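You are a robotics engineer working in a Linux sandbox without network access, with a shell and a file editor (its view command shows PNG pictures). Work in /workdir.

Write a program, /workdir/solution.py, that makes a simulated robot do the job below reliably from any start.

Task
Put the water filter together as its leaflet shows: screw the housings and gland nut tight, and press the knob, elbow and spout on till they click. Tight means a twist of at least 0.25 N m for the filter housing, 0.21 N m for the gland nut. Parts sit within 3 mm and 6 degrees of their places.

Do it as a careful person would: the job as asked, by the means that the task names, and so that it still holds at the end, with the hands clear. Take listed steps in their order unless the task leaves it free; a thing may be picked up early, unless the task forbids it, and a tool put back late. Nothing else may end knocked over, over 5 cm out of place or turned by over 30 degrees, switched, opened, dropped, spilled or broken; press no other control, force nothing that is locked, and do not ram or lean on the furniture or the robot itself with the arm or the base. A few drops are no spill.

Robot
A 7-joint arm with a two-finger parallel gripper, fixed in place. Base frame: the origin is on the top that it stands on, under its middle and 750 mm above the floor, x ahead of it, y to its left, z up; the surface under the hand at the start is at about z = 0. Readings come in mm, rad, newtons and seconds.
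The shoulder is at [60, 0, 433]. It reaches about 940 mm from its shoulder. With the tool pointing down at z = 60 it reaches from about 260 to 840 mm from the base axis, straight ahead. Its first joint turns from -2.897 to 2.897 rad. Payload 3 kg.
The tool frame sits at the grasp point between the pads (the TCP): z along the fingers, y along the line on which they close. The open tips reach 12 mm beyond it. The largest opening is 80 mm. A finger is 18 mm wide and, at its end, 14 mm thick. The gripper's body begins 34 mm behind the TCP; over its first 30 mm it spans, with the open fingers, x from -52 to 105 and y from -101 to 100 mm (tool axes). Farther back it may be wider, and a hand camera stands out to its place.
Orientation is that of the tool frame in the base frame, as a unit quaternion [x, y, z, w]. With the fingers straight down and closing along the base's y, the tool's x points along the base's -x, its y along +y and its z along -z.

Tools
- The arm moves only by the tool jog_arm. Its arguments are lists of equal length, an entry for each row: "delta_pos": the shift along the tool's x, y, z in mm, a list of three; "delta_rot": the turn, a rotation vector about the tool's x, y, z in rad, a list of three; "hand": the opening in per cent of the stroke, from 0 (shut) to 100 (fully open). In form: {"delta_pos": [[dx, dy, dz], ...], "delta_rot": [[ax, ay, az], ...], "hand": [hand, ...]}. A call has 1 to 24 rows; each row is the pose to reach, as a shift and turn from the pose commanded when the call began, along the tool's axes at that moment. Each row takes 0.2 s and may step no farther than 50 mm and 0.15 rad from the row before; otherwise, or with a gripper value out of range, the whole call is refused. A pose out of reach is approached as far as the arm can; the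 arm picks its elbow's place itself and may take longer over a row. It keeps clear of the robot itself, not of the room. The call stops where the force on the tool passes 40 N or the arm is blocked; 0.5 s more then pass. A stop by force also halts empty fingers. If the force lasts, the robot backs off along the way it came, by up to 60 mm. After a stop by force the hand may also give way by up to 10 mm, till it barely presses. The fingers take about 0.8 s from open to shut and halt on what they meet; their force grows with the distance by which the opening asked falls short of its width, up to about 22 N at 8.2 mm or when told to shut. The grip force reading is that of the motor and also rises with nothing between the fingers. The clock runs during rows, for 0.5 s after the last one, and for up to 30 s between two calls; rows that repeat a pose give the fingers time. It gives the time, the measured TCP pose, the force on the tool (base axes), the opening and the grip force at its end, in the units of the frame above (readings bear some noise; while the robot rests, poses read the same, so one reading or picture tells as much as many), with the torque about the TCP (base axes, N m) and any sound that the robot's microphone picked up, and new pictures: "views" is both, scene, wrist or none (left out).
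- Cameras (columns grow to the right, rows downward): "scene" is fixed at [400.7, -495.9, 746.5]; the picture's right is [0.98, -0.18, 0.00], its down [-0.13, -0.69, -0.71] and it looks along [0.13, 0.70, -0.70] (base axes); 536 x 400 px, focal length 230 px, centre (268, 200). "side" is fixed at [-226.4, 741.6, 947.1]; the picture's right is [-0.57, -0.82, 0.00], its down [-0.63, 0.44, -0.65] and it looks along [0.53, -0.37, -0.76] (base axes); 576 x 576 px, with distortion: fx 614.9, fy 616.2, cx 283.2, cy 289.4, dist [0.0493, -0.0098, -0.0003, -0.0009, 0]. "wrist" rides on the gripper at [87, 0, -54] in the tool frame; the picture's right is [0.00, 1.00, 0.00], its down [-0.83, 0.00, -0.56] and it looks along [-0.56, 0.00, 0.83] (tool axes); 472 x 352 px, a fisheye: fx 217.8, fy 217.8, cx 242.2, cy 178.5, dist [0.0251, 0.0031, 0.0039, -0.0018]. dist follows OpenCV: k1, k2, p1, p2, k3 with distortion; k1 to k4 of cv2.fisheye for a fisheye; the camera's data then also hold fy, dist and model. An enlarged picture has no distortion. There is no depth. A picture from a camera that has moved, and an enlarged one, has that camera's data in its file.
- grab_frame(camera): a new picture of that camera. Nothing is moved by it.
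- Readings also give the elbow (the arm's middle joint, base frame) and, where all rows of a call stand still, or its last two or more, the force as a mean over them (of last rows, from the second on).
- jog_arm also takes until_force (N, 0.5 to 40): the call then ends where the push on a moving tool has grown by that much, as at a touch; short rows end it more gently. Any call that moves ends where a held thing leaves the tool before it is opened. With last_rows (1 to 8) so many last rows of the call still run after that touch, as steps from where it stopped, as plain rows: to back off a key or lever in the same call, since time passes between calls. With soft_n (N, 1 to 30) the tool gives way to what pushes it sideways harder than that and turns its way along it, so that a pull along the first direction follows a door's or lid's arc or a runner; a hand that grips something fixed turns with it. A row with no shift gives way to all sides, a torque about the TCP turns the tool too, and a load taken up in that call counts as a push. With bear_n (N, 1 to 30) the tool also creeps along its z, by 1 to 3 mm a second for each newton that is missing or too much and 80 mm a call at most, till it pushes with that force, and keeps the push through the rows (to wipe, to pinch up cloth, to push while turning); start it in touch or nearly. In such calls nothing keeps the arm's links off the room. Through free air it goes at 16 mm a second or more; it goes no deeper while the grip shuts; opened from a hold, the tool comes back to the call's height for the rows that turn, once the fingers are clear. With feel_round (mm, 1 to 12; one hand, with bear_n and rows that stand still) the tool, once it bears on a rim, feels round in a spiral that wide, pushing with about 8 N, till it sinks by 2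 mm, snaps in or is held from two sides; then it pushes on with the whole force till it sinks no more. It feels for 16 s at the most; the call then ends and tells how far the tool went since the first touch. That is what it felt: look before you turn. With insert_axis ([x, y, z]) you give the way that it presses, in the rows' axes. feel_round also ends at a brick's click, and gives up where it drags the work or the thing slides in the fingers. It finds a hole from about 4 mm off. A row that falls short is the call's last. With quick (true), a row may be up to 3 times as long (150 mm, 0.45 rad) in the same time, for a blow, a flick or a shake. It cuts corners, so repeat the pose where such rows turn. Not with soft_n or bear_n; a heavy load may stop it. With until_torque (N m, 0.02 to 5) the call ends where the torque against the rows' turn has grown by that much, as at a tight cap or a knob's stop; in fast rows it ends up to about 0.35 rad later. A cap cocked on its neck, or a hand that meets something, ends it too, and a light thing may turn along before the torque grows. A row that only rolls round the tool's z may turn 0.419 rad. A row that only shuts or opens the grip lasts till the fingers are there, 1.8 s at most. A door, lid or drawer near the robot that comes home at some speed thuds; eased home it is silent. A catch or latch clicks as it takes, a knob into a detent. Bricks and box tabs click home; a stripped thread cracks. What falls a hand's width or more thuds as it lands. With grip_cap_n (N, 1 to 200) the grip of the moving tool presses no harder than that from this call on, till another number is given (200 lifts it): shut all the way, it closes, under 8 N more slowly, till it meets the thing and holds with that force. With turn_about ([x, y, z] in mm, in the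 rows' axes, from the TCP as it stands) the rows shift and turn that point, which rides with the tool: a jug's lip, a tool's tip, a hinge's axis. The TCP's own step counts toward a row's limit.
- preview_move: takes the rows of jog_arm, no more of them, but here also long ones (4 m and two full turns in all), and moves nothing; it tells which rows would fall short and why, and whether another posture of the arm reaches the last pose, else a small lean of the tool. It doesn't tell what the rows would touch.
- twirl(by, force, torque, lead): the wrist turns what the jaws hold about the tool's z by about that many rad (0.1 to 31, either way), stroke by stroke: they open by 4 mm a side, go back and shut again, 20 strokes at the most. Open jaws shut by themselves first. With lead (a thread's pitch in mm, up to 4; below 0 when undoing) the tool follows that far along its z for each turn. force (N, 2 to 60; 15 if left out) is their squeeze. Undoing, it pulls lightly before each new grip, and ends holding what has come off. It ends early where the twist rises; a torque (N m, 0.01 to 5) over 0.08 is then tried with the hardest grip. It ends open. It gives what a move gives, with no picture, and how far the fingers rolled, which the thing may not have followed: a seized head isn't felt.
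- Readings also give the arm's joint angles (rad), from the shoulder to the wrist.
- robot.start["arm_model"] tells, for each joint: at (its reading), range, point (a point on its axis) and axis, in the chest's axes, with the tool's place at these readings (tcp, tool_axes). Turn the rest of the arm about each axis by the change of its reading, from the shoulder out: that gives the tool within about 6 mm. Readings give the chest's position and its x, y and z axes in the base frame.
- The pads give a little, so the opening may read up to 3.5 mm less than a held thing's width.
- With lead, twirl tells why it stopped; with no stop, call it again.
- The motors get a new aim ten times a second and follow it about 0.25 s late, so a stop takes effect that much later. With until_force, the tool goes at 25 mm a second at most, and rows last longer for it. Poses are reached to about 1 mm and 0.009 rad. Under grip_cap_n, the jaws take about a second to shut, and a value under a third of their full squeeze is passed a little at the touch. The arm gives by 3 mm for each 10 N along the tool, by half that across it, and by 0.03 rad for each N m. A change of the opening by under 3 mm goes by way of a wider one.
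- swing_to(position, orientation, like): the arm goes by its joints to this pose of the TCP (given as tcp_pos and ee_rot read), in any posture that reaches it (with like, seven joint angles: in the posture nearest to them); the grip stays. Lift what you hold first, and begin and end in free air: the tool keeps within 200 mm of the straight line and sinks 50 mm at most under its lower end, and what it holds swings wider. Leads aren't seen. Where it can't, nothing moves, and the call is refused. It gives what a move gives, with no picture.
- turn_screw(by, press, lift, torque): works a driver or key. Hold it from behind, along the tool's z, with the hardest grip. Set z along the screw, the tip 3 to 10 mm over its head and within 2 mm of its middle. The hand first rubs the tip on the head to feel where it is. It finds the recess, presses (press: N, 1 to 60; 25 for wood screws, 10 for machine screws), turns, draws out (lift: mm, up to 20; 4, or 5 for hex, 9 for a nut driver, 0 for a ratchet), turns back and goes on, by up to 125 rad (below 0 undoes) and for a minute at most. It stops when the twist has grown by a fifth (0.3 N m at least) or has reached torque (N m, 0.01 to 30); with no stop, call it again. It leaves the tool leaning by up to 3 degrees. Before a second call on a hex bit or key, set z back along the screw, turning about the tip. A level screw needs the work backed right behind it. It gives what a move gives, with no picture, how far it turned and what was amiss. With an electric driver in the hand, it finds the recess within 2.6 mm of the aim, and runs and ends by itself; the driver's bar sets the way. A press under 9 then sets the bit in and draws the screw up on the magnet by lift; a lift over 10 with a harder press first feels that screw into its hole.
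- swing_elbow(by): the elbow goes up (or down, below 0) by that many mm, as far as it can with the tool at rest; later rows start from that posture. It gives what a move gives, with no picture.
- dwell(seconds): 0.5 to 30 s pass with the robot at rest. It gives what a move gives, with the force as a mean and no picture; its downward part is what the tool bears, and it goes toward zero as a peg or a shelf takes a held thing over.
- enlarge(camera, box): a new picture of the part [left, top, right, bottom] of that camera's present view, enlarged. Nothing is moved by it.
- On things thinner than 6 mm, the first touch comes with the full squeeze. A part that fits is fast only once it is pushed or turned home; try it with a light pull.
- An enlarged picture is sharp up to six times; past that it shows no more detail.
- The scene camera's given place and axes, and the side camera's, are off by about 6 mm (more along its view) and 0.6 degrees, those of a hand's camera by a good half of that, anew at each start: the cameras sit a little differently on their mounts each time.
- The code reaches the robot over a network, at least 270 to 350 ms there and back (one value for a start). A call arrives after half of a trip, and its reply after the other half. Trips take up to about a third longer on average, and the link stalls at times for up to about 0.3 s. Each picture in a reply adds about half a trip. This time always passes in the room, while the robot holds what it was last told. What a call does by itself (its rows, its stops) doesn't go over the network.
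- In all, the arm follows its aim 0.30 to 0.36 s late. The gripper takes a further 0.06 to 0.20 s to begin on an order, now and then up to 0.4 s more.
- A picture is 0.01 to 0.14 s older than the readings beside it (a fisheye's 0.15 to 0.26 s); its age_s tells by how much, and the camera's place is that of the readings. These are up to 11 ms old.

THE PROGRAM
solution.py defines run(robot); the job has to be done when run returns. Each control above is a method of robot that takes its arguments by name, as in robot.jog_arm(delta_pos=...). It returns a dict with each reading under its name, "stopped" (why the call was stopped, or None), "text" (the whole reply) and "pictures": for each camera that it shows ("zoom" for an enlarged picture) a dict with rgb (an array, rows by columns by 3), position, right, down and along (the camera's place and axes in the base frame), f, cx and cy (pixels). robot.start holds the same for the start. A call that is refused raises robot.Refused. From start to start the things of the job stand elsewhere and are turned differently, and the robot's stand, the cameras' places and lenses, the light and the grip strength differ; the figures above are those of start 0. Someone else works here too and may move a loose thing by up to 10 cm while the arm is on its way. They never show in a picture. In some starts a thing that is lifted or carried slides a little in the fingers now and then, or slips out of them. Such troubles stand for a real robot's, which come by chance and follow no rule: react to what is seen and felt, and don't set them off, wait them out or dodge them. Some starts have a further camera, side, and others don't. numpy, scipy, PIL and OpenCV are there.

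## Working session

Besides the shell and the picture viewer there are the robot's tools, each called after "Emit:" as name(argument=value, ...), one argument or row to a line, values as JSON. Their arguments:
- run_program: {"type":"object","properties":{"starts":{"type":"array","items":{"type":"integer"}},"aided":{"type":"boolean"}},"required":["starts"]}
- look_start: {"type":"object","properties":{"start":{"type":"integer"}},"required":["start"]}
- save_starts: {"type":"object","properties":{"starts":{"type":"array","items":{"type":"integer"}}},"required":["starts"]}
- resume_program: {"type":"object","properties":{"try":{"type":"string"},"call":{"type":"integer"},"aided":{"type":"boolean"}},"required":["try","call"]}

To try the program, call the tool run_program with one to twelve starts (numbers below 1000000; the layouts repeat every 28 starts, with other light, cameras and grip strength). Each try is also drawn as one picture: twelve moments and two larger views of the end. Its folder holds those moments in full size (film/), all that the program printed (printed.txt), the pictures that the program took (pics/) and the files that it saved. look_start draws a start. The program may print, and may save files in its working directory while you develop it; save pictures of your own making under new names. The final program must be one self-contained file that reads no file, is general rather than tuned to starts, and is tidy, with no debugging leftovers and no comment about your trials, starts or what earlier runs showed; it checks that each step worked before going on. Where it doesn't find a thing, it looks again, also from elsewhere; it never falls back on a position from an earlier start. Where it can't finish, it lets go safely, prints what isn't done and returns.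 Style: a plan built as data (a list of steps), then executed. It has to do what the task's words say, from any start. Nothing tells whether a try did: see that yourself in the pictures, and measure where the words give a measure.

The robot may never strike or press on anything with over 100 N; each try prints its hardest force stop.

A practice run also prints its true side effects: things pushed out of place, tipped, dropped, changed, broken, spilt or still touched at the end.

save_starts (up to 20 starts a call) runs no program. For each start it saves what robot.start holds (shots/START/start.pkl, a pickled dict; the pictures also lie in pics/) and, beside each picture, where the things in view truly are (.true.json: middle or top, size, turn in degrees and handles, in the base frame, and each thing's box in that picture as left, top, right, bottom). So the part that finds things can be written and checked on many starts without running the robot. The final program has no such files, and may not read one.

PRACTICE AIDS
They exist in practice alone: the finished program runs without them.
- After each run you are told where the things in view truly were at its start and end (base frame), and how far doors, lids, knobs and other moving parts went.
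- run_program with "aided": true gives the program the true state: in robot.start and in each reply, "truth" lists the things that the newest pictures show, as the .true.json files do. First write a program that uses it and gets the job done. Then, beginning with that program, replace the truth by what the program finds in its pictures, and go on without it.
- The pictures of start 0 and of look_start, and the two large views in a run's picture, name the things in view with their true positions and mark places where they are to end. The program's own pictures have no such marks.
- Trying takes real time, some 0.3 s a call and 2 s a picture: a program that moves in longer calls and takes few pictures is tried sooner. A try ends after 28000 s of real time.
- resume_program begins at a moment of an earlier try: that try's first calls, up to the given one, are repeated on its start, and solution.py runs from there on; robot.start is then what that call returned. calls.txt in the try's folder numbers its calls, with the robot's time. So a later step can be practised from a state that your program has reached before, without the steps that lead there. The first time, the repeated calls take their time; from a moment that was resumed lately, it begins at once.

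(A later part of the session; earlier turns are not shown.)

```bash
cd /workdir && cat src/0*.py src/10_geometry.py src/20_kinematics.py src/25_outline.py
```

```text
"""Assemble the water filter as its leaflet shows.

Lengths are in mm and angles in rad. Poses are 4x4 matrices in the robot's base frame.
The hand camera finds the filter base, is calibrated on it, and then finds every part by
fitting the part's outline to the picture. Grips and arm postures are chosen against a
model of the room, and each part is checked by feel and by sight once it is on.
"""
import heapq
import math
from dataclasses import dataclass, field, replace

import cv2
import numpy as np
from scipy.spatial.transform import Rotation

X, Y, Z = np.eye(3)
DEG = math.pi / 180


class Trouble(Exception):
    """An action did not work; the step may be tried again."""


# ---------------------------------------------------------------- poses and solids

def unit(v):
    v = np.asarray(v, float)
    return v / (np.linalg.norm(v, axis=-1, keepdims=True) + 1e-12)


def shift(*v):
    """A translation, given as x, y, z or as an array of vectors."""
    v = np.asarray(v[0] if len(v) == 1 else v, float)
    T = np.tile(np.eye(4), v.shape[:-1] + (1, 1))
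    T[..., :3, 3] = v
    return T


def turn(axis, angle=1.0):
    """A rotation about an axis; either may be an array of them."""
    v = np.asarray(axis, float) * np.asarray(angle, float)[..., None]
    T = shift(np.zeros(v.shape))
    T[..., :3, :3] = Rotation.from_rotvec(v.reshape(-1, 3)).as_matrix().reshape(v.shape + (3,))
    return T


def inverse(T):
    out = shift(-np.einsum("...ji,...j->...i", T[..., :3, :3], T[..., :3, 3]))
    out[..., :3, :3] = np.swapaxes(T[..., :3, :3], -1, -2)
    return out


def apply(T, points):
    return np.asarray(points, float) @ np.swapaxes(T[..., :3, :3], -1, -2) + (
        T[..., None, :3, 3] if np.ndim(points) > 1 else T[..., :3, 3])


def rotvec(T):
    return Rotation.from_matrix(T[..., :3, :3]).as_rotvec()


def heading(v):
    return math.atan2(v[1], v[0])


def wrap(angle):
    return (angle + math.pi) % math.tau - math.pi


def between(u, v):
    return math.acos(np.clip(unit(u) @ unit(v), -1, 1))


def aligning(u, v):
    """The smallest rotation that takes direction u to direction v."""
    axis = np.cross(u, v)
    if np.linalg.norm(axis) < 1e-9:
        axis = np.cross(u, X if abs(unit(u)[0]) < 0.9 else Y)
    return turn(unit(axis), between(u, v))


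def about(point, rotation):
    return shift(point) @ rotation @ shift(-np.asarray(point, float))


def blend(A, B, shares):
    """Poses on the straight way from A to B."""
    shares = np.asarray(shares, float)
    T = A @ turn(rotvec(inverse(A) @ B), shares)
    T[..., :3, 3] = A[:3, 3] + shares[..., None] * (B[:3, 3] - A[:3, 3])
    return T


def apart(A, B, lever=100.0):
    """How far poses are from one another, a turn counting as at the end of a lever."""
    step = inverse(A) @ B
    return np.hypot(np.linalg.norm(step[..., :3, 3], axis=-1), lever * np.linalg.norm(rotvec(step), axis=-1))


@dataclass
class Solid:
    """A box, or a cylinder along its z, given by the pose of its middle and its half sizes."""
    pose: np.ndarray
    half: np.ndarray
    round: bool = False
    colour: str = None
    rims: bool = True
    bevel: float = 0.0

    def moved(self, T):
        return replace(self, pose=T @ self.pose)

    def distance(self, points):
        local = np.abs((points - self.pose[:3, 3]) @ self.pose[:3, :3])
        if self.round:
            a, b = np.hypot(local[..., 0], local[..., 1]) - self.half[0], local[..., 2] - self.half[2]
            return np.hypot(np.maximum(a, 0), np.maximum(b, 0)) + np.minimum(np.maximum(a, b), 0)
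        a, b, c = np.moveaxis(local - self.half, -1, 0)
        outside = np.sqrt(np.maximum(a, 0) ** 2 + np.maximum(b, 0) ** 2 + np.maximum(c, 0) ** 2)
        return outside + np.minimum(np.maximum(np.maximum(a, b), c), 0)

    def blocks(self, points, eye, shrink):
        p = (points - self.pose[:3, 3]) @ self.pose[:3, :3]
        d = (eye - points) @ self.pose[:3, :3] + 1e-9
        half = np.maximum(self.half - shrink - 0.3 * self.bevel, 1e-3)
        t0, t1 = (-half - p) / d, (half - p) / d
        enter, leave = np.minimum(t0, t1).max(-1), np.maximum(t0, t1).min(-1)
        if self.round:
            a, b = (d[..., :2] ** 2).sum(-1), (p[..., :2] * d[..., :2]).sum(-1)
            root = np.sqrt(np.maximum(b * b - a * ((p[..., :2] ** 2).sum(-1) - half[0] ** 2), 0))
            enter, leave = np.maximum(enter, (-b - root) / a), np.minimum(leave, (root - b) / a)
        return np.maximum(enter, 0) < np.minimum(leave, 1)


def box(x, y, z, colour=None, bevel=0.0):
    low, high = np.array([x, y, z], float).T
    return Solid(shift((low + high) / 2), (high - low) / 2, False, colour, bevel=bevel)


def rod(a, b, radius, colour=None, rims=True):
    a, b = np.array(a, float), np.array(b, float)
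    half = np.array([radius, radius, np.linalg.norm(b - a) / 2])
    return Solid(shift((a + b) / 2) @ aligning(Z, b - a), half, True, colour, rims)


def post(z0, z1, radius, colour=None, at=(0, 0)):
    return rod((*at, z0), (*at, z1), radius, colour)


def disc(z, radius, colour=None, at=(0, 0)):
    return post(z, z + 0.01, radius, colour, at)


def hidden(points, eye, solids, shrink=0.3):
    """Whether any of the solids stands between each point and the eye."""
    found = np.zeros(points.shape[:-1], bool)
    for solid in solids:
        if solid.half[2] > 0.1:
            found |= solid.blocks(points, eye, shrink)
    return found


def gaps(centres, radii, solids, enough=50.0):
    """The gaps (n, solids) between sets of spheres (n, k, 3) and the solids, counted up to `enough`."""
    found = np.full((len(centres), len(solids) + 1), enough)
    middle = centres.mean(1)
    spread = (np.linalg.norm(centres - middle[:, None], axis=-1) + radii).max(-1) + enough
    for k, solid in enumerate(solids):
        near = solid.distance(middle) < spread
        if near.any():
            found[near, k] = np.minimum((solid.distance(centres[near]) - radii).min(-1), enough)
    return found


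def clearance(centres, radii, solids):
    return gaps(centres, radii, solids).min(-1)

# ---------------------------------------------------------------- the robot's shape and joints

SHOULDER = np.array([60.0, 0.0, 433.0])
LINKS = [(0, 0, 0), (0, 0, -1), (0, 316, 1), (82.5, 0, 1), (-82.5, 384, -1), (0, 0, 1), (88, 0, 1)]
LOW = np.array([-2.862, -1.728, -2.862, 0.105, -2.862, -0.576, -3.648])
HIGH = np.array([2.862, 1.728, 2.862, 3.037, 2.862, 3.124, 2.077])
WRIST_TO_TCP = 207.0
STROKE = 80.0
DOWN = turn(Y, math.pi)
CAMERA = shift(87, 0, -53.6) @ turn(Y, -34.17 * DEG) @ turn(Z, math.pi / 2)

STAND = [box((-200, 146), (-136, 211), (70, 100)), post(0, 70, 95), post(100, 1300, 30, at=(-160, 168)),
         post(100, 200, 72, at=(60, 0)), box((-95, 60), (-70, 70), (100, 185)), post(200, 433, 60, at=(60, 0))]

ARM_BALLS = np.array([  # link, centre in the link's frame, radius
    (1, 0, -75, 0, 58), (1, 0, -30, 0, 60), (1, 0, -35, -70, 56),
    (2, 0, 0, 30, 60), (2, 0, 0, 75, 58), (2, 0, -65, 35, 56), (2, 0, -120, 0, 58), (2, 0, -170, 0, 58),
    (3, 0, 0, -60, 56), (3, 0, 0, -105, 58), (3, 82, 60, 0, 54), (3, 82, 20, 0, 55), (3, 40, 25, -35, 55),
    (4, 0, 0, 20, 55), (4, 0, 0, 60, 54), (4, -82, 100, 0, 57), (4, -82, 60, 0, 55), (4, -40, 35, 25, 55),
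    (5, 0, 30, 0, 50), (5, 0, 78, 0, 50), (5, 0, 0, -225, 57), (5, 0, 45, -180, 46), (5, 0, 72, -135, 35),
    (5, 0, 85, -95, 33), (5, 0, 92, -55, 35),
    (6, 0, 0, 5, 50), (6, 88, 35, 0, 46), (6, 88, 0, 0, 46), (6, 88, -22, 0, 45), (6, 45, 10, 5, 47)], float)
ARM_LINK = ARM_BALLS[:, 0].astype(int)

HAND_BALLS = np.array(
    [(0, y, -54, 20) for y in np.linspace(-81, 81, 9)]
    + [(0, y, z, 24) for y in np.linspace(-76, 78, 7) for z in (-72, -90)]
    + [(x, y, -40, 6) for y in np.linspace(-92, 92, 13) for x in (-14, 14)]
    + [(-41, y, z, 12) for y in (-4, 4) for z in (-58, -70)]
    + [(-50, y, z, 3) for y in (-13, 13) for z in (-49, -64, -79)]
    + [(93, 0, -66, 15), (42, 0, -89, 9), (57, 0, -83, 9), (72, 0, -76, 9)]
    + [(x, y, z, 2) for x, z in ((76, -62), (97, -51), (109, -70), (91, -81)) for y in (-11, 11)]
    + [(0, 0, -138, 46), (-14, -64, -131, 24), (14, -64, -131, 24), (0, 90, -115, 15)]
    + [(33 * math.cos(a), 33 * math.sin(a), -121, 12) for a in np.arange(8) * math.tau / 8], float)
FINGER_BALLS = np.array(
    [(x, y, z, 2) for x in (-7, 7) for y in (2, 12) for z in (-4, 9.7)] + [(0, 7, 3, 7), (0, 2, 9.7, 2), (0, 12, 9.7, 2)]
    + [(x, 12.5, -15, 6.5) for x in (-4, 4)] + [(x, 18, -28, 7.5) for x in (-4, 4)], float)


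def hand_balls(gap):
    """Spheres (x, y, z, radius) that fill the hand, in the tool frame, at this opening."""
    finger = FINGER_BALLS + (0, gap / 2, 0, 0)
    return np.concatenate([HAND_BALLS, finger, finger * (1, -1, 1, 1)])


def hand_solids(gap):
    """What of the hand can stand in its camera's way, in the tool frame."""
    finger = [box((-10, 10), (gap / 2, gap / 2 + 15), (-10, 12.5)), box((-12, 12), (gap / 2 + 3, gap / 2 + 26), (-36, -8))]
    return [box((-24, 24), (-102, 102), (-100, -33))] + finger + [solid.moved(turn(Z, math.pi)) for solid in finger]


def spin(angle):
    c, s = np.cos(angle), np.sin(angle)
    R = np.zeros(np.shape(angle) + (3, 3))
    R[..., 0, 0], R[..., 0, 1], R[..., 1, 0], R[..., 1, 1], R[..., 2, 2] = c, -s, s, c, 1
    return R


def link_frames(q):
    """Poses of the seven links and of the tool, for joint readings (..., 7)."""
    angles = np.asarray(q, float) * (1, 1, 1, -1, 1, -1, 1) + (0, 0, 0, 0, 0, math.pi, 0)
    T, frames = shift(SHOULDER), []
    for i, (a, d, quarter) in enumerate(LINKS):
        joint = shift(np.zeros(angles.shape[:-1] + (3,)) + (a, 0, d))
        joint[..., :3, :3] = spin(angles[..., i])
        T = T @ LINK_TWIST[quarter] @ joint
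        frames.append(T)
    return np.stack(frames + [T @ FLANGE], -3)


LINK_TWIST = {quarter: turn(X, quarter * math.pi / 2) for quarter in (-1, 0, 1)}
FLANGE = shift(0, 0, WRIST_TO_TCP) @ turn(Z, math.pi)


def postures(T, count=48):
    """All joint settings that reach the tool poses T (n, 4, 4), and the index of the pose for each."""
    q7 = np.linspace(LOW[6] + 0.06, HIGH[6] - 0.06, count) + np.zeros((len(T), 1))
    tip = LINK_TWIST[1][:3, :3]
    R7 = (T[:, :3, :3] * (-1, -1, 1))[:, None]
    R6 = R7 @ spin(-q7) @ tip.T
    wrist = T[:, None, :3, 3] - WRIST_TO_TCP * R7[..., 2] - 88 * R6[..., 0]
    back = np.einsum("...ji,...j->...i", R6, SHOULDER - wrist)
    upper, fore = math.hypot(316, 82.5), math.hypot(384, 82.5)
    cos4 = (upper ** 2 + fore ** 2 - (back ** 2).sum(-1)) / (2 * upper * fore)
    q4 = math.pi + math.atan2(82.5, 316) + math.atan2(82.5, 384) - np.arccos(np.clip(cos4, -1, 1))
    vx = 82.5 - 82.5 * np.cos(q4) + 316 * np.sin(q4)
    vy = -384 - 82.5 * np.sin(q4) - 316 * np.cos(q4)
    sin5 = back[..., 2] / vx
    solvable = (np.abs(cos4) < 1) & (np.abs(sin5) < 1)
    index = np.nonzero(solvable)[0]
    R6, back, q4, q7, vx, vy, sin5 = (a[solvable] for a in (R6, back, q4, q7, vx, vy, sin5))
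    found = []
    for q5 in (np.arcsin(sin5), wrap(math.pi - np.arcsin(sin5))):
        bend = np.arctan2(vy, vx * np.cos(q5)) - np.arctan2(back[:, 1], back[:, 0])
        R3 = R6 @ spin(-bend) @ tip.T @ spin(-q5) @ tip @ spin(q4) @ tip.T
        q1, q2 = np.arctan2(R3[:, 1, 2], R3[:, 0, 2]), np.arccos(np.clip(R3[:, 2, 2], -1, 1))
        q3, q6 = np.arctan2(R3[:, 2, 1], -R3[:, 2, 0]), wrap(math.pi - bend - 1.3) + 1.3
        found.append(np.stack([q1, q2, q3, q4, q5, q6, q7], -1))
        found.append(np.stack([wrap(q1 + math.pi), -q2, wrap(q3 + math.pi), q4, q5, q6, q7], -1))
    q, index = np.concatenate(found), np.tile(index, 4)
    allowed = (joint_room(q) > 0) & (np.abs(q[:, 2]) < 1.8)
    return q[allowed], index[allowed]


def joint_room(q):
    return np.minimum(q - LOW, HIGH - q).min(-1)


def follow(q, target):
    """The least change of the joints q (n, 7) that takes the tool to a nearby pose; NaN if none does."""
    q, lost = np.nan_to_num(q), np.isnan(q).any(-1)
    for _ in range(4):
        frames = link_frames(q)
        tool, axes = frames[:, 7], frames[:, :7, :3, 2] * np.array([1, 1, 1, -1, 1, -1, 1])[:, None]
        J = np.concatenate([np.cross(axes, tool[:, None, :3, 3] - frames[:, :7, :3, 3]) / 300, axes], -1)
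        twist = np.cross(tool[:, :3, :3], target[..., :3, :3], axis=-2).sum(-1) / 2
        error = np.concatenate([(target[..., :3, 3] - tool[:, :3, 3]) / 300, twist], -1)
        q += (J @ np.linalg.solve(np.swapaxes(J, 1, 2) @ J + 1e-4 * np.eye(6), error[..., None]))[..., 0]
    q[lost | (np.abs(error).max(-1) > 0.003)] = np.nan
    return q


def arm_gaps(q, solids, balls):
    """For joints q (n, 7): the arm's gap to the room, and the gap of arm and hand to the robot itself."""
    frames = link_frames(q)
    links = frames[:, ARM_LINK - 1]
    centres = np.einsum("nkij,kj->nki", links[..., :3, :3], ARM_BALLS[:, 1:4]) + links[..., :3, 3]
    radii = ARM_BALLS[:, 4]
    moving, near, far = ARM_LINK >= 3, ARM_LINK <= 2, ARM_LINK >= 5
    outer = np.concatenate([centres[:, far], apply(frames[:, 7], balls[:, :3])], 1)
    outer_radii = np.concatenate([radii[far], balls[:, 3]])
    own = np.minimum(clearance(centres[:, moving], radii[moving], STAND), clearance(outer, outer_radii, STAND[2:]))
    for k in np.flatnonzero(near):
        apart = np.linalg.norm(outer - centres[:, k, None], axis=-1) - outer_radii - radii[k]
        own = np.minimum(own, apart.min(-1))
    return clearance(centres[:, moving], radii[moving], solids), own


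# ---------------------------------------------------------------- how things look

# Bounds on brightness, red over green and blue over green, as logarithms, against white.
COLOURS = {
    "blue": ((-9, -9, 0.2), (9, -0.14, 9)),
    "red": ((-9, 0.42, -0.36), (9, 9, 9)),
    "brass": ((-9, -9, -9), (9, 0.6, -0.46)),
    "orange": ((-9, 0.22, -0.65), (9, 0.7, -0.17)),
    "brown": ((-9, 0.14, -0.4), (9, 0.36, -0.08)),
    "grey": ((-9, -0.12, -0.13), (9, 0.1, 0.14)),
    "pale": ((-0.85, -0.1, -0.19), (9, 0.12, 0.1)),
    "black": ((-9, -0.12, -0.2), (-0.9, 0.14, 0.12)),
    None: ((9, 9, 9), (9, 9, 9)),
}


def likeness(tones, bounds):
    """How well tones (..., 3) keep within a colour's bounds (..., 2, 3), from 0 to 1."""
    inside = np.minimum(tones - bounds[..., 0, :], bounds[..., 1, :] - tones) / np.float32((0.3, 0.08, 0.08))
    return np.clip(np.minimum(np.minimum(inside[..., 0], inside[..., 1]), inside[..., 2]) + 0.5, 0, 1)


def edge_samples(solid):
    """Rows of (point, direction, normals of the two faces, signed radius of a rounded edge), in the solid's frame."""
    def spread(half, pitch):
        count = int(np.clip(2 * half / pitch, 1, 24))
        return ((np.arange(count) + 0.5) / count * 2 - 1) * half

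    if not solid.round:
        axes, half = np.eye(3), solid.half - solid.bevel
        return [(axes[i] * t + half * (a * axes[i - 1] + b * axes[i - 2]), axes[i], a * axes[i - 1], b * axes[i - 2], radius)
                for i in range(3) for a in (-1, 1) for b in (-1, 1) for t in spread(half[i], 16)
                for radius in {-solid.bevel, solid.bevel}]
    radius, _, half = solid.half
    rims = [(radius * n + end * half * Z, np.cross(Z, n), n, end * min(half / 4, 1) * Z, 0)
            for end in ((-1, 1) if half > 0.1 else (1,)) for n in spin(spread(math.pi, min(4 / radius, 0.39))) @ X if solid.rims]
    return rims + [(z * Z, Z, 0 * Z, 0 * Z, side * radius) for z in spread(half, 3 + radius / 5) for side in (-1, 1) if half > 1.5]


class Outline:
    """Samples of the edges that a set of solids can show."""

    def __init__(self, solids):
        self.solids = solids
        rows = [(apply(solid.pose, point), *(solid.pose[:3, :3] @ v for v in vectors), radius,
                 min(0.45 * np.median(solid.half), 2.5 if solid.round else 8), COLOURS[solid.colour], solid.colour is not None)
                for solid in solids for point, *vectors, radius in edge_samples(solid)]
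        (self.points, self.directions, self.first, self.second, self.flank,
         self.inset, self.bounds, self.coloured) = (np.array(column) for column in zip(*rows))

    def seen_from(self, eye):
        """For eyes (..., 3): the samples, the outward normals square to the line of sight,
        which samples face the eye, and which of them border on the background."""
        sight = eye[..., None, :] - self.points
        across = sight - (sight * self.directions).sum(-1, keepdims=True) * self.directions
        near = np.minimum(np.abs(self.flank) / np.linalg.norm(across, axis=-1), 1)[..., None]
        aside = np.sign(self.flank)[:, None] * np.sqrt(1 - near ** 2)
        flank = near * unit(across) + aside * np.cross(self.directions, unit(across))
        points = self.points + np.abs(self.flank)[:, None] * flank
        normals = unit(np.cross(self.directions, eye[..., None, :] - points))
        rounded = self.flank != 0
        towards = np.where(rounded[:, None], flank, sight)
        first, second = (towards * self.first).sum(-1) >= 0, (towards * self.second).sum(-1) >= 0
        outward = np.where(rounded[:, None], flank, self.first + self.second)
        normals *= np.sign((normals * outward).sum(-1, keepdims=True))
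        facing = np.where(rounded, first & second & (near[..., 0] < 1), first | second)
        return points, normals, facing, rounded | (first != second)cat: 'src/0*.py': No such file or directory
```

```bash
cd /workdir && cat src/30_parts.py src/40_arm.py src/45_vision.py
```

```text
# ---------------------------------------------------------------- the kit and the room

@dataclass(eq=False)
class Kind:
    """A kind of thing, with its foot at the origin and z up, as it sits when it is on."""
    solids: list          # the room that it takes up
    shape: list           # its edges and colours
    marks: list           # the solids of the shape that show as spots of colour
    rests: np.ndarray     # how it can rest on a level surface
    holds: list = None
    symmetric: bool = True

    def __post_init__(self):
        self.outline = Outline(self.shape)
        self.balls = np.concatenate([fill(solid) for solid in self.solids])
        self.middle = (self.balls[:, :3].min(0) + self.balls[:, :3].max(0)) / 2


def fill(solid):
    """Spheres (x, y, z, radius) that roughly fill a solid."""
    radius, _, half = solid.half
    r = min(radius, half, 9.0)
    count = 1 if radius - r < 0.5 else 12
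    ring = [((radius - r) * math.cos(a), (radius - r) * math.sin(a)) for a in np.arange(count) * math.tau / count]
    centres = [(x, y, z) for x, y in ring for z in np.linspace(r - half, half - r, int((half - r) / r + 1.9))]
    return np.column_stack([apply(solid.pose, centres), np.full(len(centres), r)])


def headings(count):
    return turn(Z, np.arange(count) * math.tau / count)


def lying(height, sides=(1,)):
    """Poses on the side, with the axis at that height, in all headings."""
    return np.concatenate([headings(20) @ shift(0, 0, height) @ turn(X, side * math.pi / 2) for side in sides])


def standing_or_lying(radius):
    return np.concatenate([headings(1), lying(radius)])


def cartridge(colour):
    shape = [post(81, 85, 17.7, "grey"), post(4, 81, 16.8, colour), post(0, 4, 17.7), disc(85, 5.3)]
    return Kind([post(0, 85, 17.7)], shape, [0, 1], standing_or_lying(17.7))


def spout():
    arc = [(32.4 * (1 - math.cos(a)), 0, 115.85 + 32.4 * math.sin(a)) for a in np.linspace(0, math.pi, 13)]
    line = [(0, 0, 0), *arc, (64.8, 0, 87)]
    shape = [rod(a, b, 5, "grey", rims=False) for a, b in zip(line, line[1:])]
    coarse = [line[0], *arc[::3], line[-1]]
    return Kind([rod(a, b, 6) for a, b in zip(coarse, coarse[1:])], shape, [7], lying(5, (-1, 1)), symmetric=False)


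RING = Kind([post(0, 4, 27.5)], [post(0, 4, 27.5, "red"), disc(4, 22.5)], [0], headings(1))
HOUSING = Kind([post(0, 120, 27.6)],
               [post(105, 115.6, 27.3, "blue"), disc(120, 23.5, "blue"), post(19, 105, 26.4), post(0, 19, 27.6, "blue")],
               [0], standing_or_lying(27.6))
SPINDLE = Kind([post(0, 18, 7), post(18, 44, 3.5)], [post(0, 18, 7, "brass"), post(18, 44, 3.5, "brass")],
               [0], standing_or_lying(7))
NUT = Kind([post(0, 14, 15.5)], [disc(14, 15.3, "grey"), post(0, 14, 15.3), disc(14, 4)], [0], standing_or_lying(15.5))
KNOB = Kind([post(0, 19, 14)], [post(0, 15.5, 14, "blue"), disc(19, 11.2, "blue")], [0], standing_or_lying(14))
ELBOW_SOLIDS = [post(16.5, 40, 8, "grey"), post(0, 16.5, 5, "grey"), rod((0, 0, 30.5), (22.6, 0, 30.5), 7.5, "grey"),
                rod((22.6, 0, 30.5), (25, 0, 30.5), 5.9, "blue")]
ELBOW = Kind(ELBOW_SOLIDS, ELBOW_SOLIDS, [0], lying(8, (-1, 1)), symmetric=False)
SPOUT = spout()

BASE_TOP = 32.0
BOSSES = [(-100.0, 0.0), (-18.0, 0.0), (64.0, 0.0)]
INLET, VALVE, OUTLET = (-162.0, 0.0), (140.0, -26.0), (140.0, 30.0)
BASE_SOLIDS = ([post(48.5, 64, 5.3, "blue", at) for at in BOSSES]
               + [post(32, 47, 9.75, "blue", INLET), box((-185, 185), (-55, 55), (0, BASE_TOP), "grey", 4),
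                  post(32, 50.5, 10.7, "grey", VALVE), post(32, 50.5, 9.6, "grey", OUTLET)]
               + [post(32, 48.5, 22, "grey", at) for at in BOSSES])
BASE_SHAPE = ([post(48.5, 62, 5.3, "blue", at) for at in BOSSES] + BASE_SOLIDS[3:7] + [post(32, 47, 22, "grey", at) for at in BOSSES]
              + [disc(47, 5.3, at=INLET)])
BASE = Kind(BASE_SOLIDS, BASE_SHAPE, [0, 1], headings(72), symmetric=False)

RING_STANDS, ELBOW_HOLDER, SPOUT_HOLDER = [(-80, -82), (0, -82), (80, -82)], (-60, 83), (75, 83)
BOARD_SOLIDS = [box((-115, 115), (-117.5, 117.5), (0, 10), "brown", 1), post(10, 26, 11, "brown", ELBOW_HOLDER),
                post(10, 18, 13.9, "brown", (-74, 3.5)), post(10, 44, 13, "brown", SPOUT_HOLDER)]
BOARD = Kind(BOARD_SOLIDS + [post(10, 18, 24, at=at) for at in RING_STANDS],
             [post(18, 22, 27.5, "red", at) for at in RING_STANDS] + BOARD_SOLIDS + [disc(26, 5.3, at=ELBOW_HOLDER)],
             [0, 1], headings(72), symmetric=False)

LEAFLET_FACE = shift(0, -96, 0) @ turn(X, -30 * DEG)
LEAFLET = Kind([box((-212, 212), (-2, 60), (0, 307)).moved(LEAFLET_FACE), box((-212, 212), (-96, 98), (0, 4))],
               [box((-210, 210), (0, 3), (0, 305), "grey").moved(LEAFLET_FACE)], [], headings(1), symmetric=False)
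TABLE = box((-2000, 2000), (-2000, 2000), (-100, 0))
WALL = box((-2000, 2000), (420, 600), (0, 2000))


@dataclass(eq=False)
class Thing:
    name: str
    kind: Kind
    pose: np.ndarray = None

    def solids(self):
        return [] if self.pose is None else [solid.moved(self.pose) for solid in self.kind.solids]


# ---------------------------------------------------------------- driving the arm

class Arm:
    """The robot's controls in terms of poses. `pose` is the measured one, `aim` the commanded one."""

    def __init__(self, robot):
        self.robot = robot
        self.opening = STROKE
        self.read(robot.start)

    def read(self, reply):
        self.pose = shift(reply["tcp_pos"])
        self.pose[:3, :3] = Rotation.from_quat(reply["ee_rot"]).as_matrix()
        self.aim = self.pose
        self.joints = np.array(reply["joint angles"], float)
        self.force, self.moment = np.array(reply["wrist_force"], float), np.array(reply["moment"], float)
        self.gap, self.stopped, self.text = reply["finger_gap"], reply.get("stopped"), reply.get("text", "")

    def jog(self, poses, **options):
        """Pass through the poses, a row for each; tells whether all of them were run."""
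        for first in range(0, len(poses), 24):
            origin, batch = self.aim, np.array(poses[first:first + 24])
            rows = inverse(origin) @ batch
            shifts, turns = rows[:, :3, 3].round(1), rotvec(rows).round(3)
            batch = origin @ shift(shifts) @ turn(turns)
            self.read(self.robot.jog_arm(delta_pos=shifts.tolist(), delta_rot=turns.tolist(),
                                         hand=[100 * self.opening / STROKE] * len(rows), **options))
            if self.stopped or "out of reach" in self.text:
                if "row's line" in self.text:
                    way = np.concatenate([blend(a, b, np.linspace(0, 1, 60)) for a, b in zip([origin, *batch], batch)])
                    self.aim = way[np.argmin(apart(way, self.pose))]
                return False
            if "bear_n" not in options:
                self.aim = batch[-1]
        return True

    def line(self, target, pace=25.0, rest=0, **options):
        """Go straight to a pose at `pace` mm a row, and rest there for some rows."""
        step = inverse(self.aim) @ target
        count = math.ceil(max(np.linalg.norm(step[:3, 3]) / pace, np.linalg.norm(rotvec(step)) / 0.12, 1))
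        shares = np.minimum(np.arange(1, count + rest + 1) / count, 1)
        return self.jog(blend(self.aim, target, shares), **options)

    def fingers(self, opening, **options):
        self.opening = min(opening, STROKE)
        self.jog([self.aim], **options)

    def swing(self, joints):
        tool = link_frames(joints)[7]
        self.read(self.robot.swing_to(position=tool[:3, 3].tolist(), like=joints.tolist(),
                                      orientation=Rotation.from_matrix(tool[:3, :3]).as_quat().tolist()))
        if not self.stopped:
            self.aim = tool


# ---------------------------------------------------------------- finding things in pictures

@dataclass
class Lens:
    """What all pictures of the hand camera share: its place on the tool and the tone of white."""
    mount: np.ndarray
    white: np.ndarray


class View:
    """An enlarged picture of the hand camera."""

    def __init__(self, picture, lens, tool, gap):
        logs = np.log(cv2.GaussianBlur(picture["rgb"].astype(np.float32), (0, 0), 0.8) + 8)
        red, green, blue = cv2.split(logs)
        brightness = (red + green + blue) / 3
        self.tones = cv2.merge([brightness - np.float32(np.percentile(brightness[::4, ::4], 75)), red - green, blue - green])
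        self.f, self.centre = picture["f"], np.array([picture["cx"], picture["cy"]]) - 0.5
        self.lens, self.tool = lens, tool
        self.hand = [solid.moved(tool) for solid in hand_solids(gap)]

    @property
    def pose(self):
        return self.tool @ self.lens.mount

    @property
    def eye(self):
        return self.pose[:3, 3]

    def project(self, points):
        """The pixels of points, and how many mm a pixel spans there."""
        pose = self.pose
        local = (points - pose[:3, 3]) @ pose[:3, :3]
        depth = np.maximum(local[..., 2], 1e-3)
        return local[..., :2] / depth[..., None] * self.f + self.centre, depth / self.f

    def shows(self, points, margin=3):
        pixels = self.project(points)[0]
        return ((pixels > margin) & (pixels < np.array(self.tones.shape[1::-1]) - 1 - margin)).all(-1)

    def read(self, points):
        """The tones at points (..., n, 3)."""
        pixels = self.project(points)[0].astype(np.float32)
        tones = cv2.remap(self.tones, pixels.reshape(-1, *pixels.shape[-2:]), None, cv2.INTER_LINEAR,
                          borderMode=cv2.BORDER_REPLICATE)
        return tones.reshape(points.shape) - self.lens.white

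    def spots(self, colour, radius):
        """Round spots of a colour and of about that radius in mm, as (strength, direction)."""
        small = likeness(self.tones[::2, ::2] - self.lens.white, np.float32(COLOURS[colour]))
        size = radius * self.f / self.eye[2] / 2
        contrast = cv2.GaussianBlur(small, (0, 0), 0.6 * size) - 0.8 * cv2.GaussianBlur(small, (0, 0), 1.7 * size)
        peaks = (contrast > 0.06) & (contrast == cv2.dilate(contrast, np.ones((int(size) * 2 + 1,) * 2)))
        return [(contrast[v, u], self.pose[:3, :3] @ [*((np.array([u, v]) * 2 - self.centre) / self.f), 1])
                for v, u in np.argwhere(peaks)]

    def samples(self, outline, poses):
        """An outline at poses (..., 4, 4), in the room's frame."""
        points, normals, facing, border = outline.seen_from(apply(inverse(poses), self.eye))
        return apply(poses, points), normals @ np.swapaxes(poses[..., :3, :3], -1, -2), facing, border

    def colour_match(self, outline, points, normals, border):
        """For each sample: has the picture the right colour inside of it, and another one outside?"""
        inset = normals * outline.inset[:, None]
        inner, outer = (likeness(self.read(points + side * inset), outline.bounds) for side in (-1, 1))
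        return inner - 0.5 * outer * border

    def visible(self, outline, pose, others):
        points, _, facing, _ = self.samples(outline, pose)
        if not (facing & self.shows(points)).any():
            return facing & False
        own = hidden(apply(inverse(pose), points), apply(inverse(pose), self.eye), outline.solids)
        covered = hidden(points + 3 * unit(self.eye - points), self.eye, others + self.hand, -1.0)
        return facing & self.shows(points) & ~own & ~covered

    def edges(self, points, normals, reach):
        """For each sample the strongest edge near it: how far out along the normal, how strong, and a pixel's size."""
        pixel = self.project(points)[1]
        step, marks = np.maximum(reach / 10, 0.6 * pixel), np.arange(-14, 15)
        tones = self.read(points[:, None] + (step[:, None] * marks)[..., None] * normals[:, None]) * (0.4, 1, 1)
        slope = np.linalg.norm(tones[:, 4:] - tones[:, :-4] + 2 * (tones[:, 3:-1] - tones[:, 1:-3]), axis=-1) / 2
        peak = (slope[:, 1:-1] >= slope[:, :-2]) & (slope[:, 1:-1] >= slope[:, 2:])
        nearness = np.exp(-(step[:, None] * marks[3:-3] / np.maximum(reach, 2 * pixel[:, None])) ** 2)
        best = np.argmax(peak * np.sqrt(slope[:, 1:-1]) * nearness, axis=1)
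        before, at, after = (slope[np.arange(len(best)), best + k] for k in range(3))
        finer = np.clip(0.5 * (before - after) / np.minimum(before - 2 * at + after, -1e-6), -1, 1)
        return (marks[3:-3][best] + finer) * step, at, pixel


def rough_scores(kind, poses, views):
    """How well the colours in the pictures suit the thing at each of the poses."""
    total, count = 0.0, 8.0
    for view in views:
        points, normals, facing, border = view.samples(kind.outline, poses)
        counted = facing & kind.outline.coloured & view.shows(points)
        total = total + (view.colour_match(kind.outline, points, normals, border) * counted).sum(-1)
        count = count + counted.sum(-1)
    return total / count


def score(kind, pose, views, others):
    """How well edges and colours bear out the pose, from 0 to 1."""
    edged, matched = [np.zeros(6)], [np.zeros(3)]
    for view in views:
        seen = view.visible(kind.outline, pose, others)
        if seen.any():
            points, normals, _, border = view.samples(kind.outline, pose)
            offset, strength, pixel = view.edges(points[seen], normals[seen], 1.5)
            edged.append(np.minimum(strength / 0.12, 1) * np.exp(-(offset / np.hypot(0.9, 1.2 * pixel)) ** 2))
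            matched.append(view.colour_match(kind.outline, points, normals, border)[seen & kind.outline.coloured])
    return math.sqrt(np.concatenate(edged).mean() * max(np.concatenate(matched).mean(), 0))


ON_THE_LEVEL = (50, 50, 1e-3, 1e-5, 1e-5, 1)
ANY_WAY = (50, 50, 10, 0.4, 0.4, 1)
KNOWN_MOUNT = (1e-3,) * 3 + (1e-6,) * 3


def fit(kind, pose, views, others, slack=ON_THE_LEVEL, reach=6.0, axes=np.eye(4), mount_slack=KNOWN_MOUNT):
    """Move a pose till the outline lies on the pictures' edges. `slack` tells how far it may shift
    along and turn about the `axes`; with `mount_slack` the camera's mount is set right as well."""
    seen = [(view, view.visible(kind.outline, pose, others)) for view in views]
    seen = [(view, mask) for view, mask in seen if mask.sum() > 4]
    prior, moved, R = np.diag(1 / np.square([*slack, *mount_slack])), np.zeros(12), axes[:3, :3]
    for span in np.geomspace(reach, 1.0, 6) if seen else ():
        middle, rows = apply(pose, kind.middle), []
        for view, mask in seen:
            points, normals = (column[mask] for column in view.samples(kind.outline, pose)[:2])
            offset, strength, pixel = view.edges(points, normals, span)
            camera = view.pose[:3, :3]
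            rows.append(np.column_stack([
                normals @ R, np.cross(points - middle, normals) @ R, -normals @ camera,
                -np.cross(points - view.eye, normals) @ camera, offset, np.minimum(strength / 0.15, 1), pixel]))
        rows = np.concatenate(rows)
        J, (offset, strength, pixel), step = rows[:, :12], rows[:, 12:].T, np.zeros(12)
        for spread in (1.0, 0.6, 0.4):
            outlier = (offset - J @ step) / np.hypot(spread * span, 0.7 * pixel)
            weight = strength / (1 + outlier ** 2) ** 2 / (0.6 ** 2 + (2 * pixel) ** 2)
            step = np.linalg.solve(J.T * weight @ J + prior, J.T * weight @ offset - prior @ moved)
        moved += step
        pose = shift(R @ step[:3]) @ about(middle, turn(R @ step[3:6])) @ pose
        views[0].lens.mount = views[0].lens.mount @ shift(step[6:9]) @ turn(step[9:])
    return pose


def guesses(kind, views, others, floors, within):
    """Rough poses of the thing, best first: one for each spot of its colours that no other thing accounts for."""
    found = []
    for mark in (kind.shape[k] for k in kind.marks):
        offsets, radius = apply(kind.rests, mark.pose[:3, 3]), mark.half[0]
        spots = [(strength, ray, view) for view in views for strength, ray in view.spots(mark.colour, radius)]
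        tried = 0
        for _, ray, view in sorted(spots, key=lambda spot: -spot[0]):
            def at(height):
                return view.eye + ray * ((height - view.eye[2]) / min(ray[2], -0.1))[..., None]

            top = at(offsets[:, 2].max() + 10)
            if not within(top) or hidden(top, view.eye, others + view.hand, -2.0):
                continue
            levels = {solid.pose[2, 3] + solid.half[2] for solid in floors if solid.distance(top * (1, 1, 0)) < 50}
            poses = np.concatenate([shift(at(offsets[:, 2] + level) - offsets) @ kind.rests for level in levels])
            poses = poses[np.abs(clearance(apply(poses, kind.balls[:, :3]), kind.balls[:, 3], floors)) < 4]
            if not len(poses):
                continue
            scores = rough_scores(kind, poses, [view])
            poses = poses[np.argsort(-scores)[:3]]
            poses = (shift(NUDGES * min(0.4 * radius, 4))[:, None] @ poses).reshape(-1, 4, 4)
            scores = rough_scores(kind, poses, [other for other in views if other.shows(top, -30)])
            found.append((scores.max(), poses[scores.argmax()]))
            tried += 1
            if tried == 24:
                break
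    distinct = []
    for _, pose in sorted(found, key=lambda pair: -pair[0]):
        if all(np.linalg.norm(apply(pose, kind.middle) - apply(other, kind.middle)) > 12 for other in distinct):
            distinct.append(pose)
    return distinct


NUDGES = np.array([(x, y, 0) for x in (-1, 0, 1) for y in (-1, 0, 1)])
```

```bash
cd /workdir && cat src/47_room.py src/50_planner.py
```

```text
# ---------------------------------------------------------------- what is where

REACH = 900.0
SURE = 0.55


class Room:
    """The things of the job, each with the pose at which it was last seen."""

    def __init__(self, parts):
        self.base, self.board, self.leaflet = Thing("base", BASE), Thing("board", BOARD), Thing("leaflet", LEAFLET)
        self.parts = parts
        self.things = [self.base, self.board, self.leaflet] + parts

    def in_sight(self, *without):
        """The solids that can hide something."""
        return STAND + [solid for thing in self.things if thing not in without for solid in thing.solids()]

    def obstacles(self, *without):
        wall = [] if self.base.pose is None else [WALL.moved(self.base.pose)]
        return [TABLE] + wall + self.in_sight(*without)[len(STAND):]

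    def floors(self, thing):
        """The solids that the thing may rest on."""
        return [TABLE] + (self.base.solids() + self.board.solids() if thing in self.parts else [])

    def in_reach(self, point):
        behind = self.base.pose is not None and WALL.moved(self.base.pose).distance(point) < 20
        return np.linalg.norm((point - SHOULDER)[:2]) < REACH and not behind

    def settle(self, thing, pose, views):
        """The best fit near a pose, as (score, pose); a part may also be tilted or on another level."""
        others = self.in_sight(thing)
        fits = [fit(thing.kind, pose, views, others)]
        if thing in self.parts:
            fits.append(fit(thing.kind, fit(thing.kind, fits[0], views, others, ANY_WAY), views, others, ANY_WAY, 3))
        scores = [score(thing.kind, pose, views, others) - 0.04 * k for k, pose in enumerate(fits)]
        return max(scores), fits[np.argmax(scores)]

    def search(self, thing, views, within=None):
        """The most likely place of a thing in the pictures, as (score, pose)."""
        poses = guesses(thing.kind, views, self.in_sight(thing), self.floors(thing), within or self.in_reach)
        return max((self.settle(thing, pose, views) for pose in poses[:4]), key=lambda pair: pair[0], default=(0, None))

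    def search_leaflet(self, views):
        places = shift([(u, v, 0) for u in range(-240, 241, 15) for v in range(200, 370, 12)])
        poses = (self.base.pose @ places[:, None] @ turn(Z, np.arange(-16, 17, 4) * DEG)).reshape(-1, 4, 4)
        views = [view for view in views if view.shows(apply(self.base.pose, (0, 220, 60)), -60)]
        scores = np.concatenate([rough_scores(LEAFLET, some, views) for some in np.array_split(poses, 12)])
        return self.settle(self.leaflet, fit(LEAFLET, poses[scores.argmax()], views, STAND, reach=14), views)

    def white(self, views):
        """The tone of the base's top."""
        points = apply(self.base.pose, [(u, v, BASE_TOP) for u in range(-170, 171, 20) for v in (-42, 42)])
        tones = [view.read(points[None])[0, view.shows(points) & ~hidden(points, view.eye, STAND + view.hand)] for view in views]
        return views[0].lens.white + np.median(np.concatenate(tones), axis=0) * np.float32((0, 1, 1))


# ---------------------------------------------------------------- planning postures and ways

@dataclass
class Station:
    """A short path of the tool, from where it works out to free air, with joints for each pose."""
    index: int
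    poses: np.ndarray
    joints: np.ndarray
    cost: float


def posture_cost(q, solids, balls):
    """How cramped each posture is; infinite where it may not be taken."""
    cost = np.full(len(q), np.inf)
    valid = joint_room(q) > 0.03
    if valid.any():
        q = q[valid]
        room, own = arm_gaps(q, solids, balls)
        tight = (6 * np.exp(-(room - 12) / 12) + 6 * np.exp(-(own - 7) / 10) + 4 * np.exp(-joint_room(q) / 0.12)
                 + 3 * np.exp(-(q[:, 3] - 0.6) / 0.2) + q[:, 2] ** 2 * (0.8 + 2 * np.exp(-np.abs(q[:, 1]) / 0.15)))
        cost[valid] = np.where((room > 12) & (own > 7), tight, np.inf)
    return cost


def hand_cost(poses, solids, gap):
    """How cramped the hand is at each pose; infinite where it would touch."""
    balls, body = hand_balls(gap), len(HAND_BALLS)
    centres, solids = apply(poses, balls[:, :3]), solids + STAND[:2]
    back = gaps(centres[:, :body], balls[:body, 3], solids)
    tips = gaps(centres[:, body:], balls[body:, 3], solids)
    cost = (8 * np.exp(-(back - 3) / 5) + 3 * np.exp(-tips / 3)).sum(-1)
    return np.where((back.min(-1) > 3) & (tips.min(-1) > 0.3), cost, np.inf)


def stations(paths, solids, gap, extra=0.0, most=160):
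    """The best ways for the arm to run any of the paths (n, k, 4, 4), cheapest first."""
    cost = hand_cost(paths.reshape(-1, 4, 4), solids, gap).reshape(paths.shape[:2]).max(-1) + extra
    free = np.flatnonzero(np.isfinite(cost))
    if not len(free):
        return []
    balls = hand_balls(gap)[::3]
    q, index = postures(paths[free, 0], int(np.clip(900 // len(free), 24, 120)))
    index = free[index]
    track, worst = q[:, None], posture_cost(q, solids, balls)
    for k in range(1, paths.shape[1] + 1):
        total = worst + cost[index]
        keep = np.argsort(total)[:min(np.isfinite(total).sum(), 4 * most if k < paths.shape[1] else most)]
        track, worst, index = track[keep], worst[keep], index[keep]
        if k < paths.shape[1] and len(keep):
            track = np.concatenate([track, follow(track[:, -1], paths[index, k])[:, None]], 1)
            worst = np.maximum(worst, posture_cost(track[:, -1], solids, balls))
    return [Station(i, paths[i], joints, c + cost[i]) for i, joints, c in zip(index, track, worst)]


def travel(a, b):
    """A measure of the way between postures."""
    return np.linalg.norm(a - b, axis=-1)


def route(start, goal, solids, balls, rng):
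    """Postures to pass through from start to goal, along straight lines of the joints; None if there are none."""
    def slack(q):
        hand = clearance(apply(link_frames(q)[:, 7], balls[:, :3]), balls[:, 3], solids + STAND[:2])
        return np.stack([hand, *arm_gaps(q, solids, balls)], -1)

    ends = np.array([start, goal])
    given = slack(ends) - 1.5

    def clear(q):
        grown = given + 30 * travel(q[:, None], ends)[..., None]
        return (slack(q) > np.minimum(grown.min(1), (28, 32, 16))).all(-1)

    def joined(a, b):
        q = np.linspace(a, b, int(travel(a, b) / 0.03) + 9)[1:]
        return clear(q[4::8]).all() and clear(q).all()

    if joined(start, goal):
        return [goal]
    for spread in (0.35, 0.7, 1.2):
        share = np.clip(rng.uniform(-0.3, 1.3, (700, 1)), 0, 1)
        q = start + share * (goal - start) + rng.normal(0, spread, (700, 7)) * rng.uniform(0.2, 1, (700, 1))
        q = np.clip(q, LOW + 0.1, HIGH - 0.1)
        nodes = np.concatenate([ends, q[clear(q)][:160]])
        toll = 0.3 + np.maximum(link_frames(nodes)[:, 7, 2, 3] - 250, 0) / 250
        rest = 1.6 * travel(nodes, goal)
        queue, parent, tests = [(0.0, 0.0, 0, 0)], {}, 0
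        while queue and tests < 500:
            _, spent, node, before = heapq.heappop(queue)
            tests += node not in parent
            if node in parent or (node and not joined(nodes[before], nodes[node])):
                continue
            parent[node] = before
            if node == 1:
                way = [1]
                while parent[way[0]]:
                    way.insert(0, parent[way[0]])
                return list(nodes[way])
            for other, cost in enumerate(spent + travel(nodes, nodes[node]) + toll):
                heapq.heappush(queue, (cost + rest[other], cost, other, node))
    return None


def legs(start, goal):
    """Split a line of the joints into legs along which the tool keeps near its chord."""
    tool = link_frames(np.linspace(start, goal, 9))[:, 7, :3, 3]
    bow = np.linalg.norm(tool - np.linspace(tool[0], tool[-1], 9), axis=-1).max()
    if bow < 110 and tool[:, 2].min() > min(tool[0, 2], tool[-1, 2]) - 30:
        return [goal]
    middle = (start + goal) / 2
    return legs(start, middle) + legs(middle, goal)


def rows_along(start, way):
    """Tool poses, close enough to be rows, along the joint lines from start through the way."""
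    q = np.concatenate([np.linspace(a, b, 40) for a, b in zip([start, *way], way)])
    poses = link_frames(q)[:, 7]
    steps = np.maximum(apart(poses[:-1], poses[1:], 250) / 30, np.abs(np.diff(q, axis=0)).max(-1) / 0.13)
    done = np.concatenate([[0], np.cumsum(steps)])
    marks = np.linspace(0, done[-1], int(done[-1]) + 2)[1:]
    return link_frames(np.stack([np.interp(marks, done, column) for column in q.T], -1))[:, 7]


def tracked(start, poses):
    """The joints that the arm takes when it is jogged through the poses from the joints `start`."""
    track = [np.atleast_2d(start)]
    for pose in poses:
        track.append(follow(track[-1], pose))
    return np.concatenate(track[1:])


def carrying(start, station, solids, balls, rng):
    """Rows that take a held part to a station, and their cost with the postures that they lead to."""
    way = route(start, station.joints[-1], solids, balls, rng)
    if way is None:
        return None, np.inf
    rows = rows_along(start, way)
    track = tracked(start, np.concatenate([rows, station.poses[::-1]]))
    cost = posture_cost(track, solids, balls[::3])
    planned = posture_cost(station.joints, solids, balls[::3]).max()
    return rows, station.cost - planned + cost[len(rows):].max() + 0.5 * cost[:len(rows)].max() + 0.05 * len(rows)
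```

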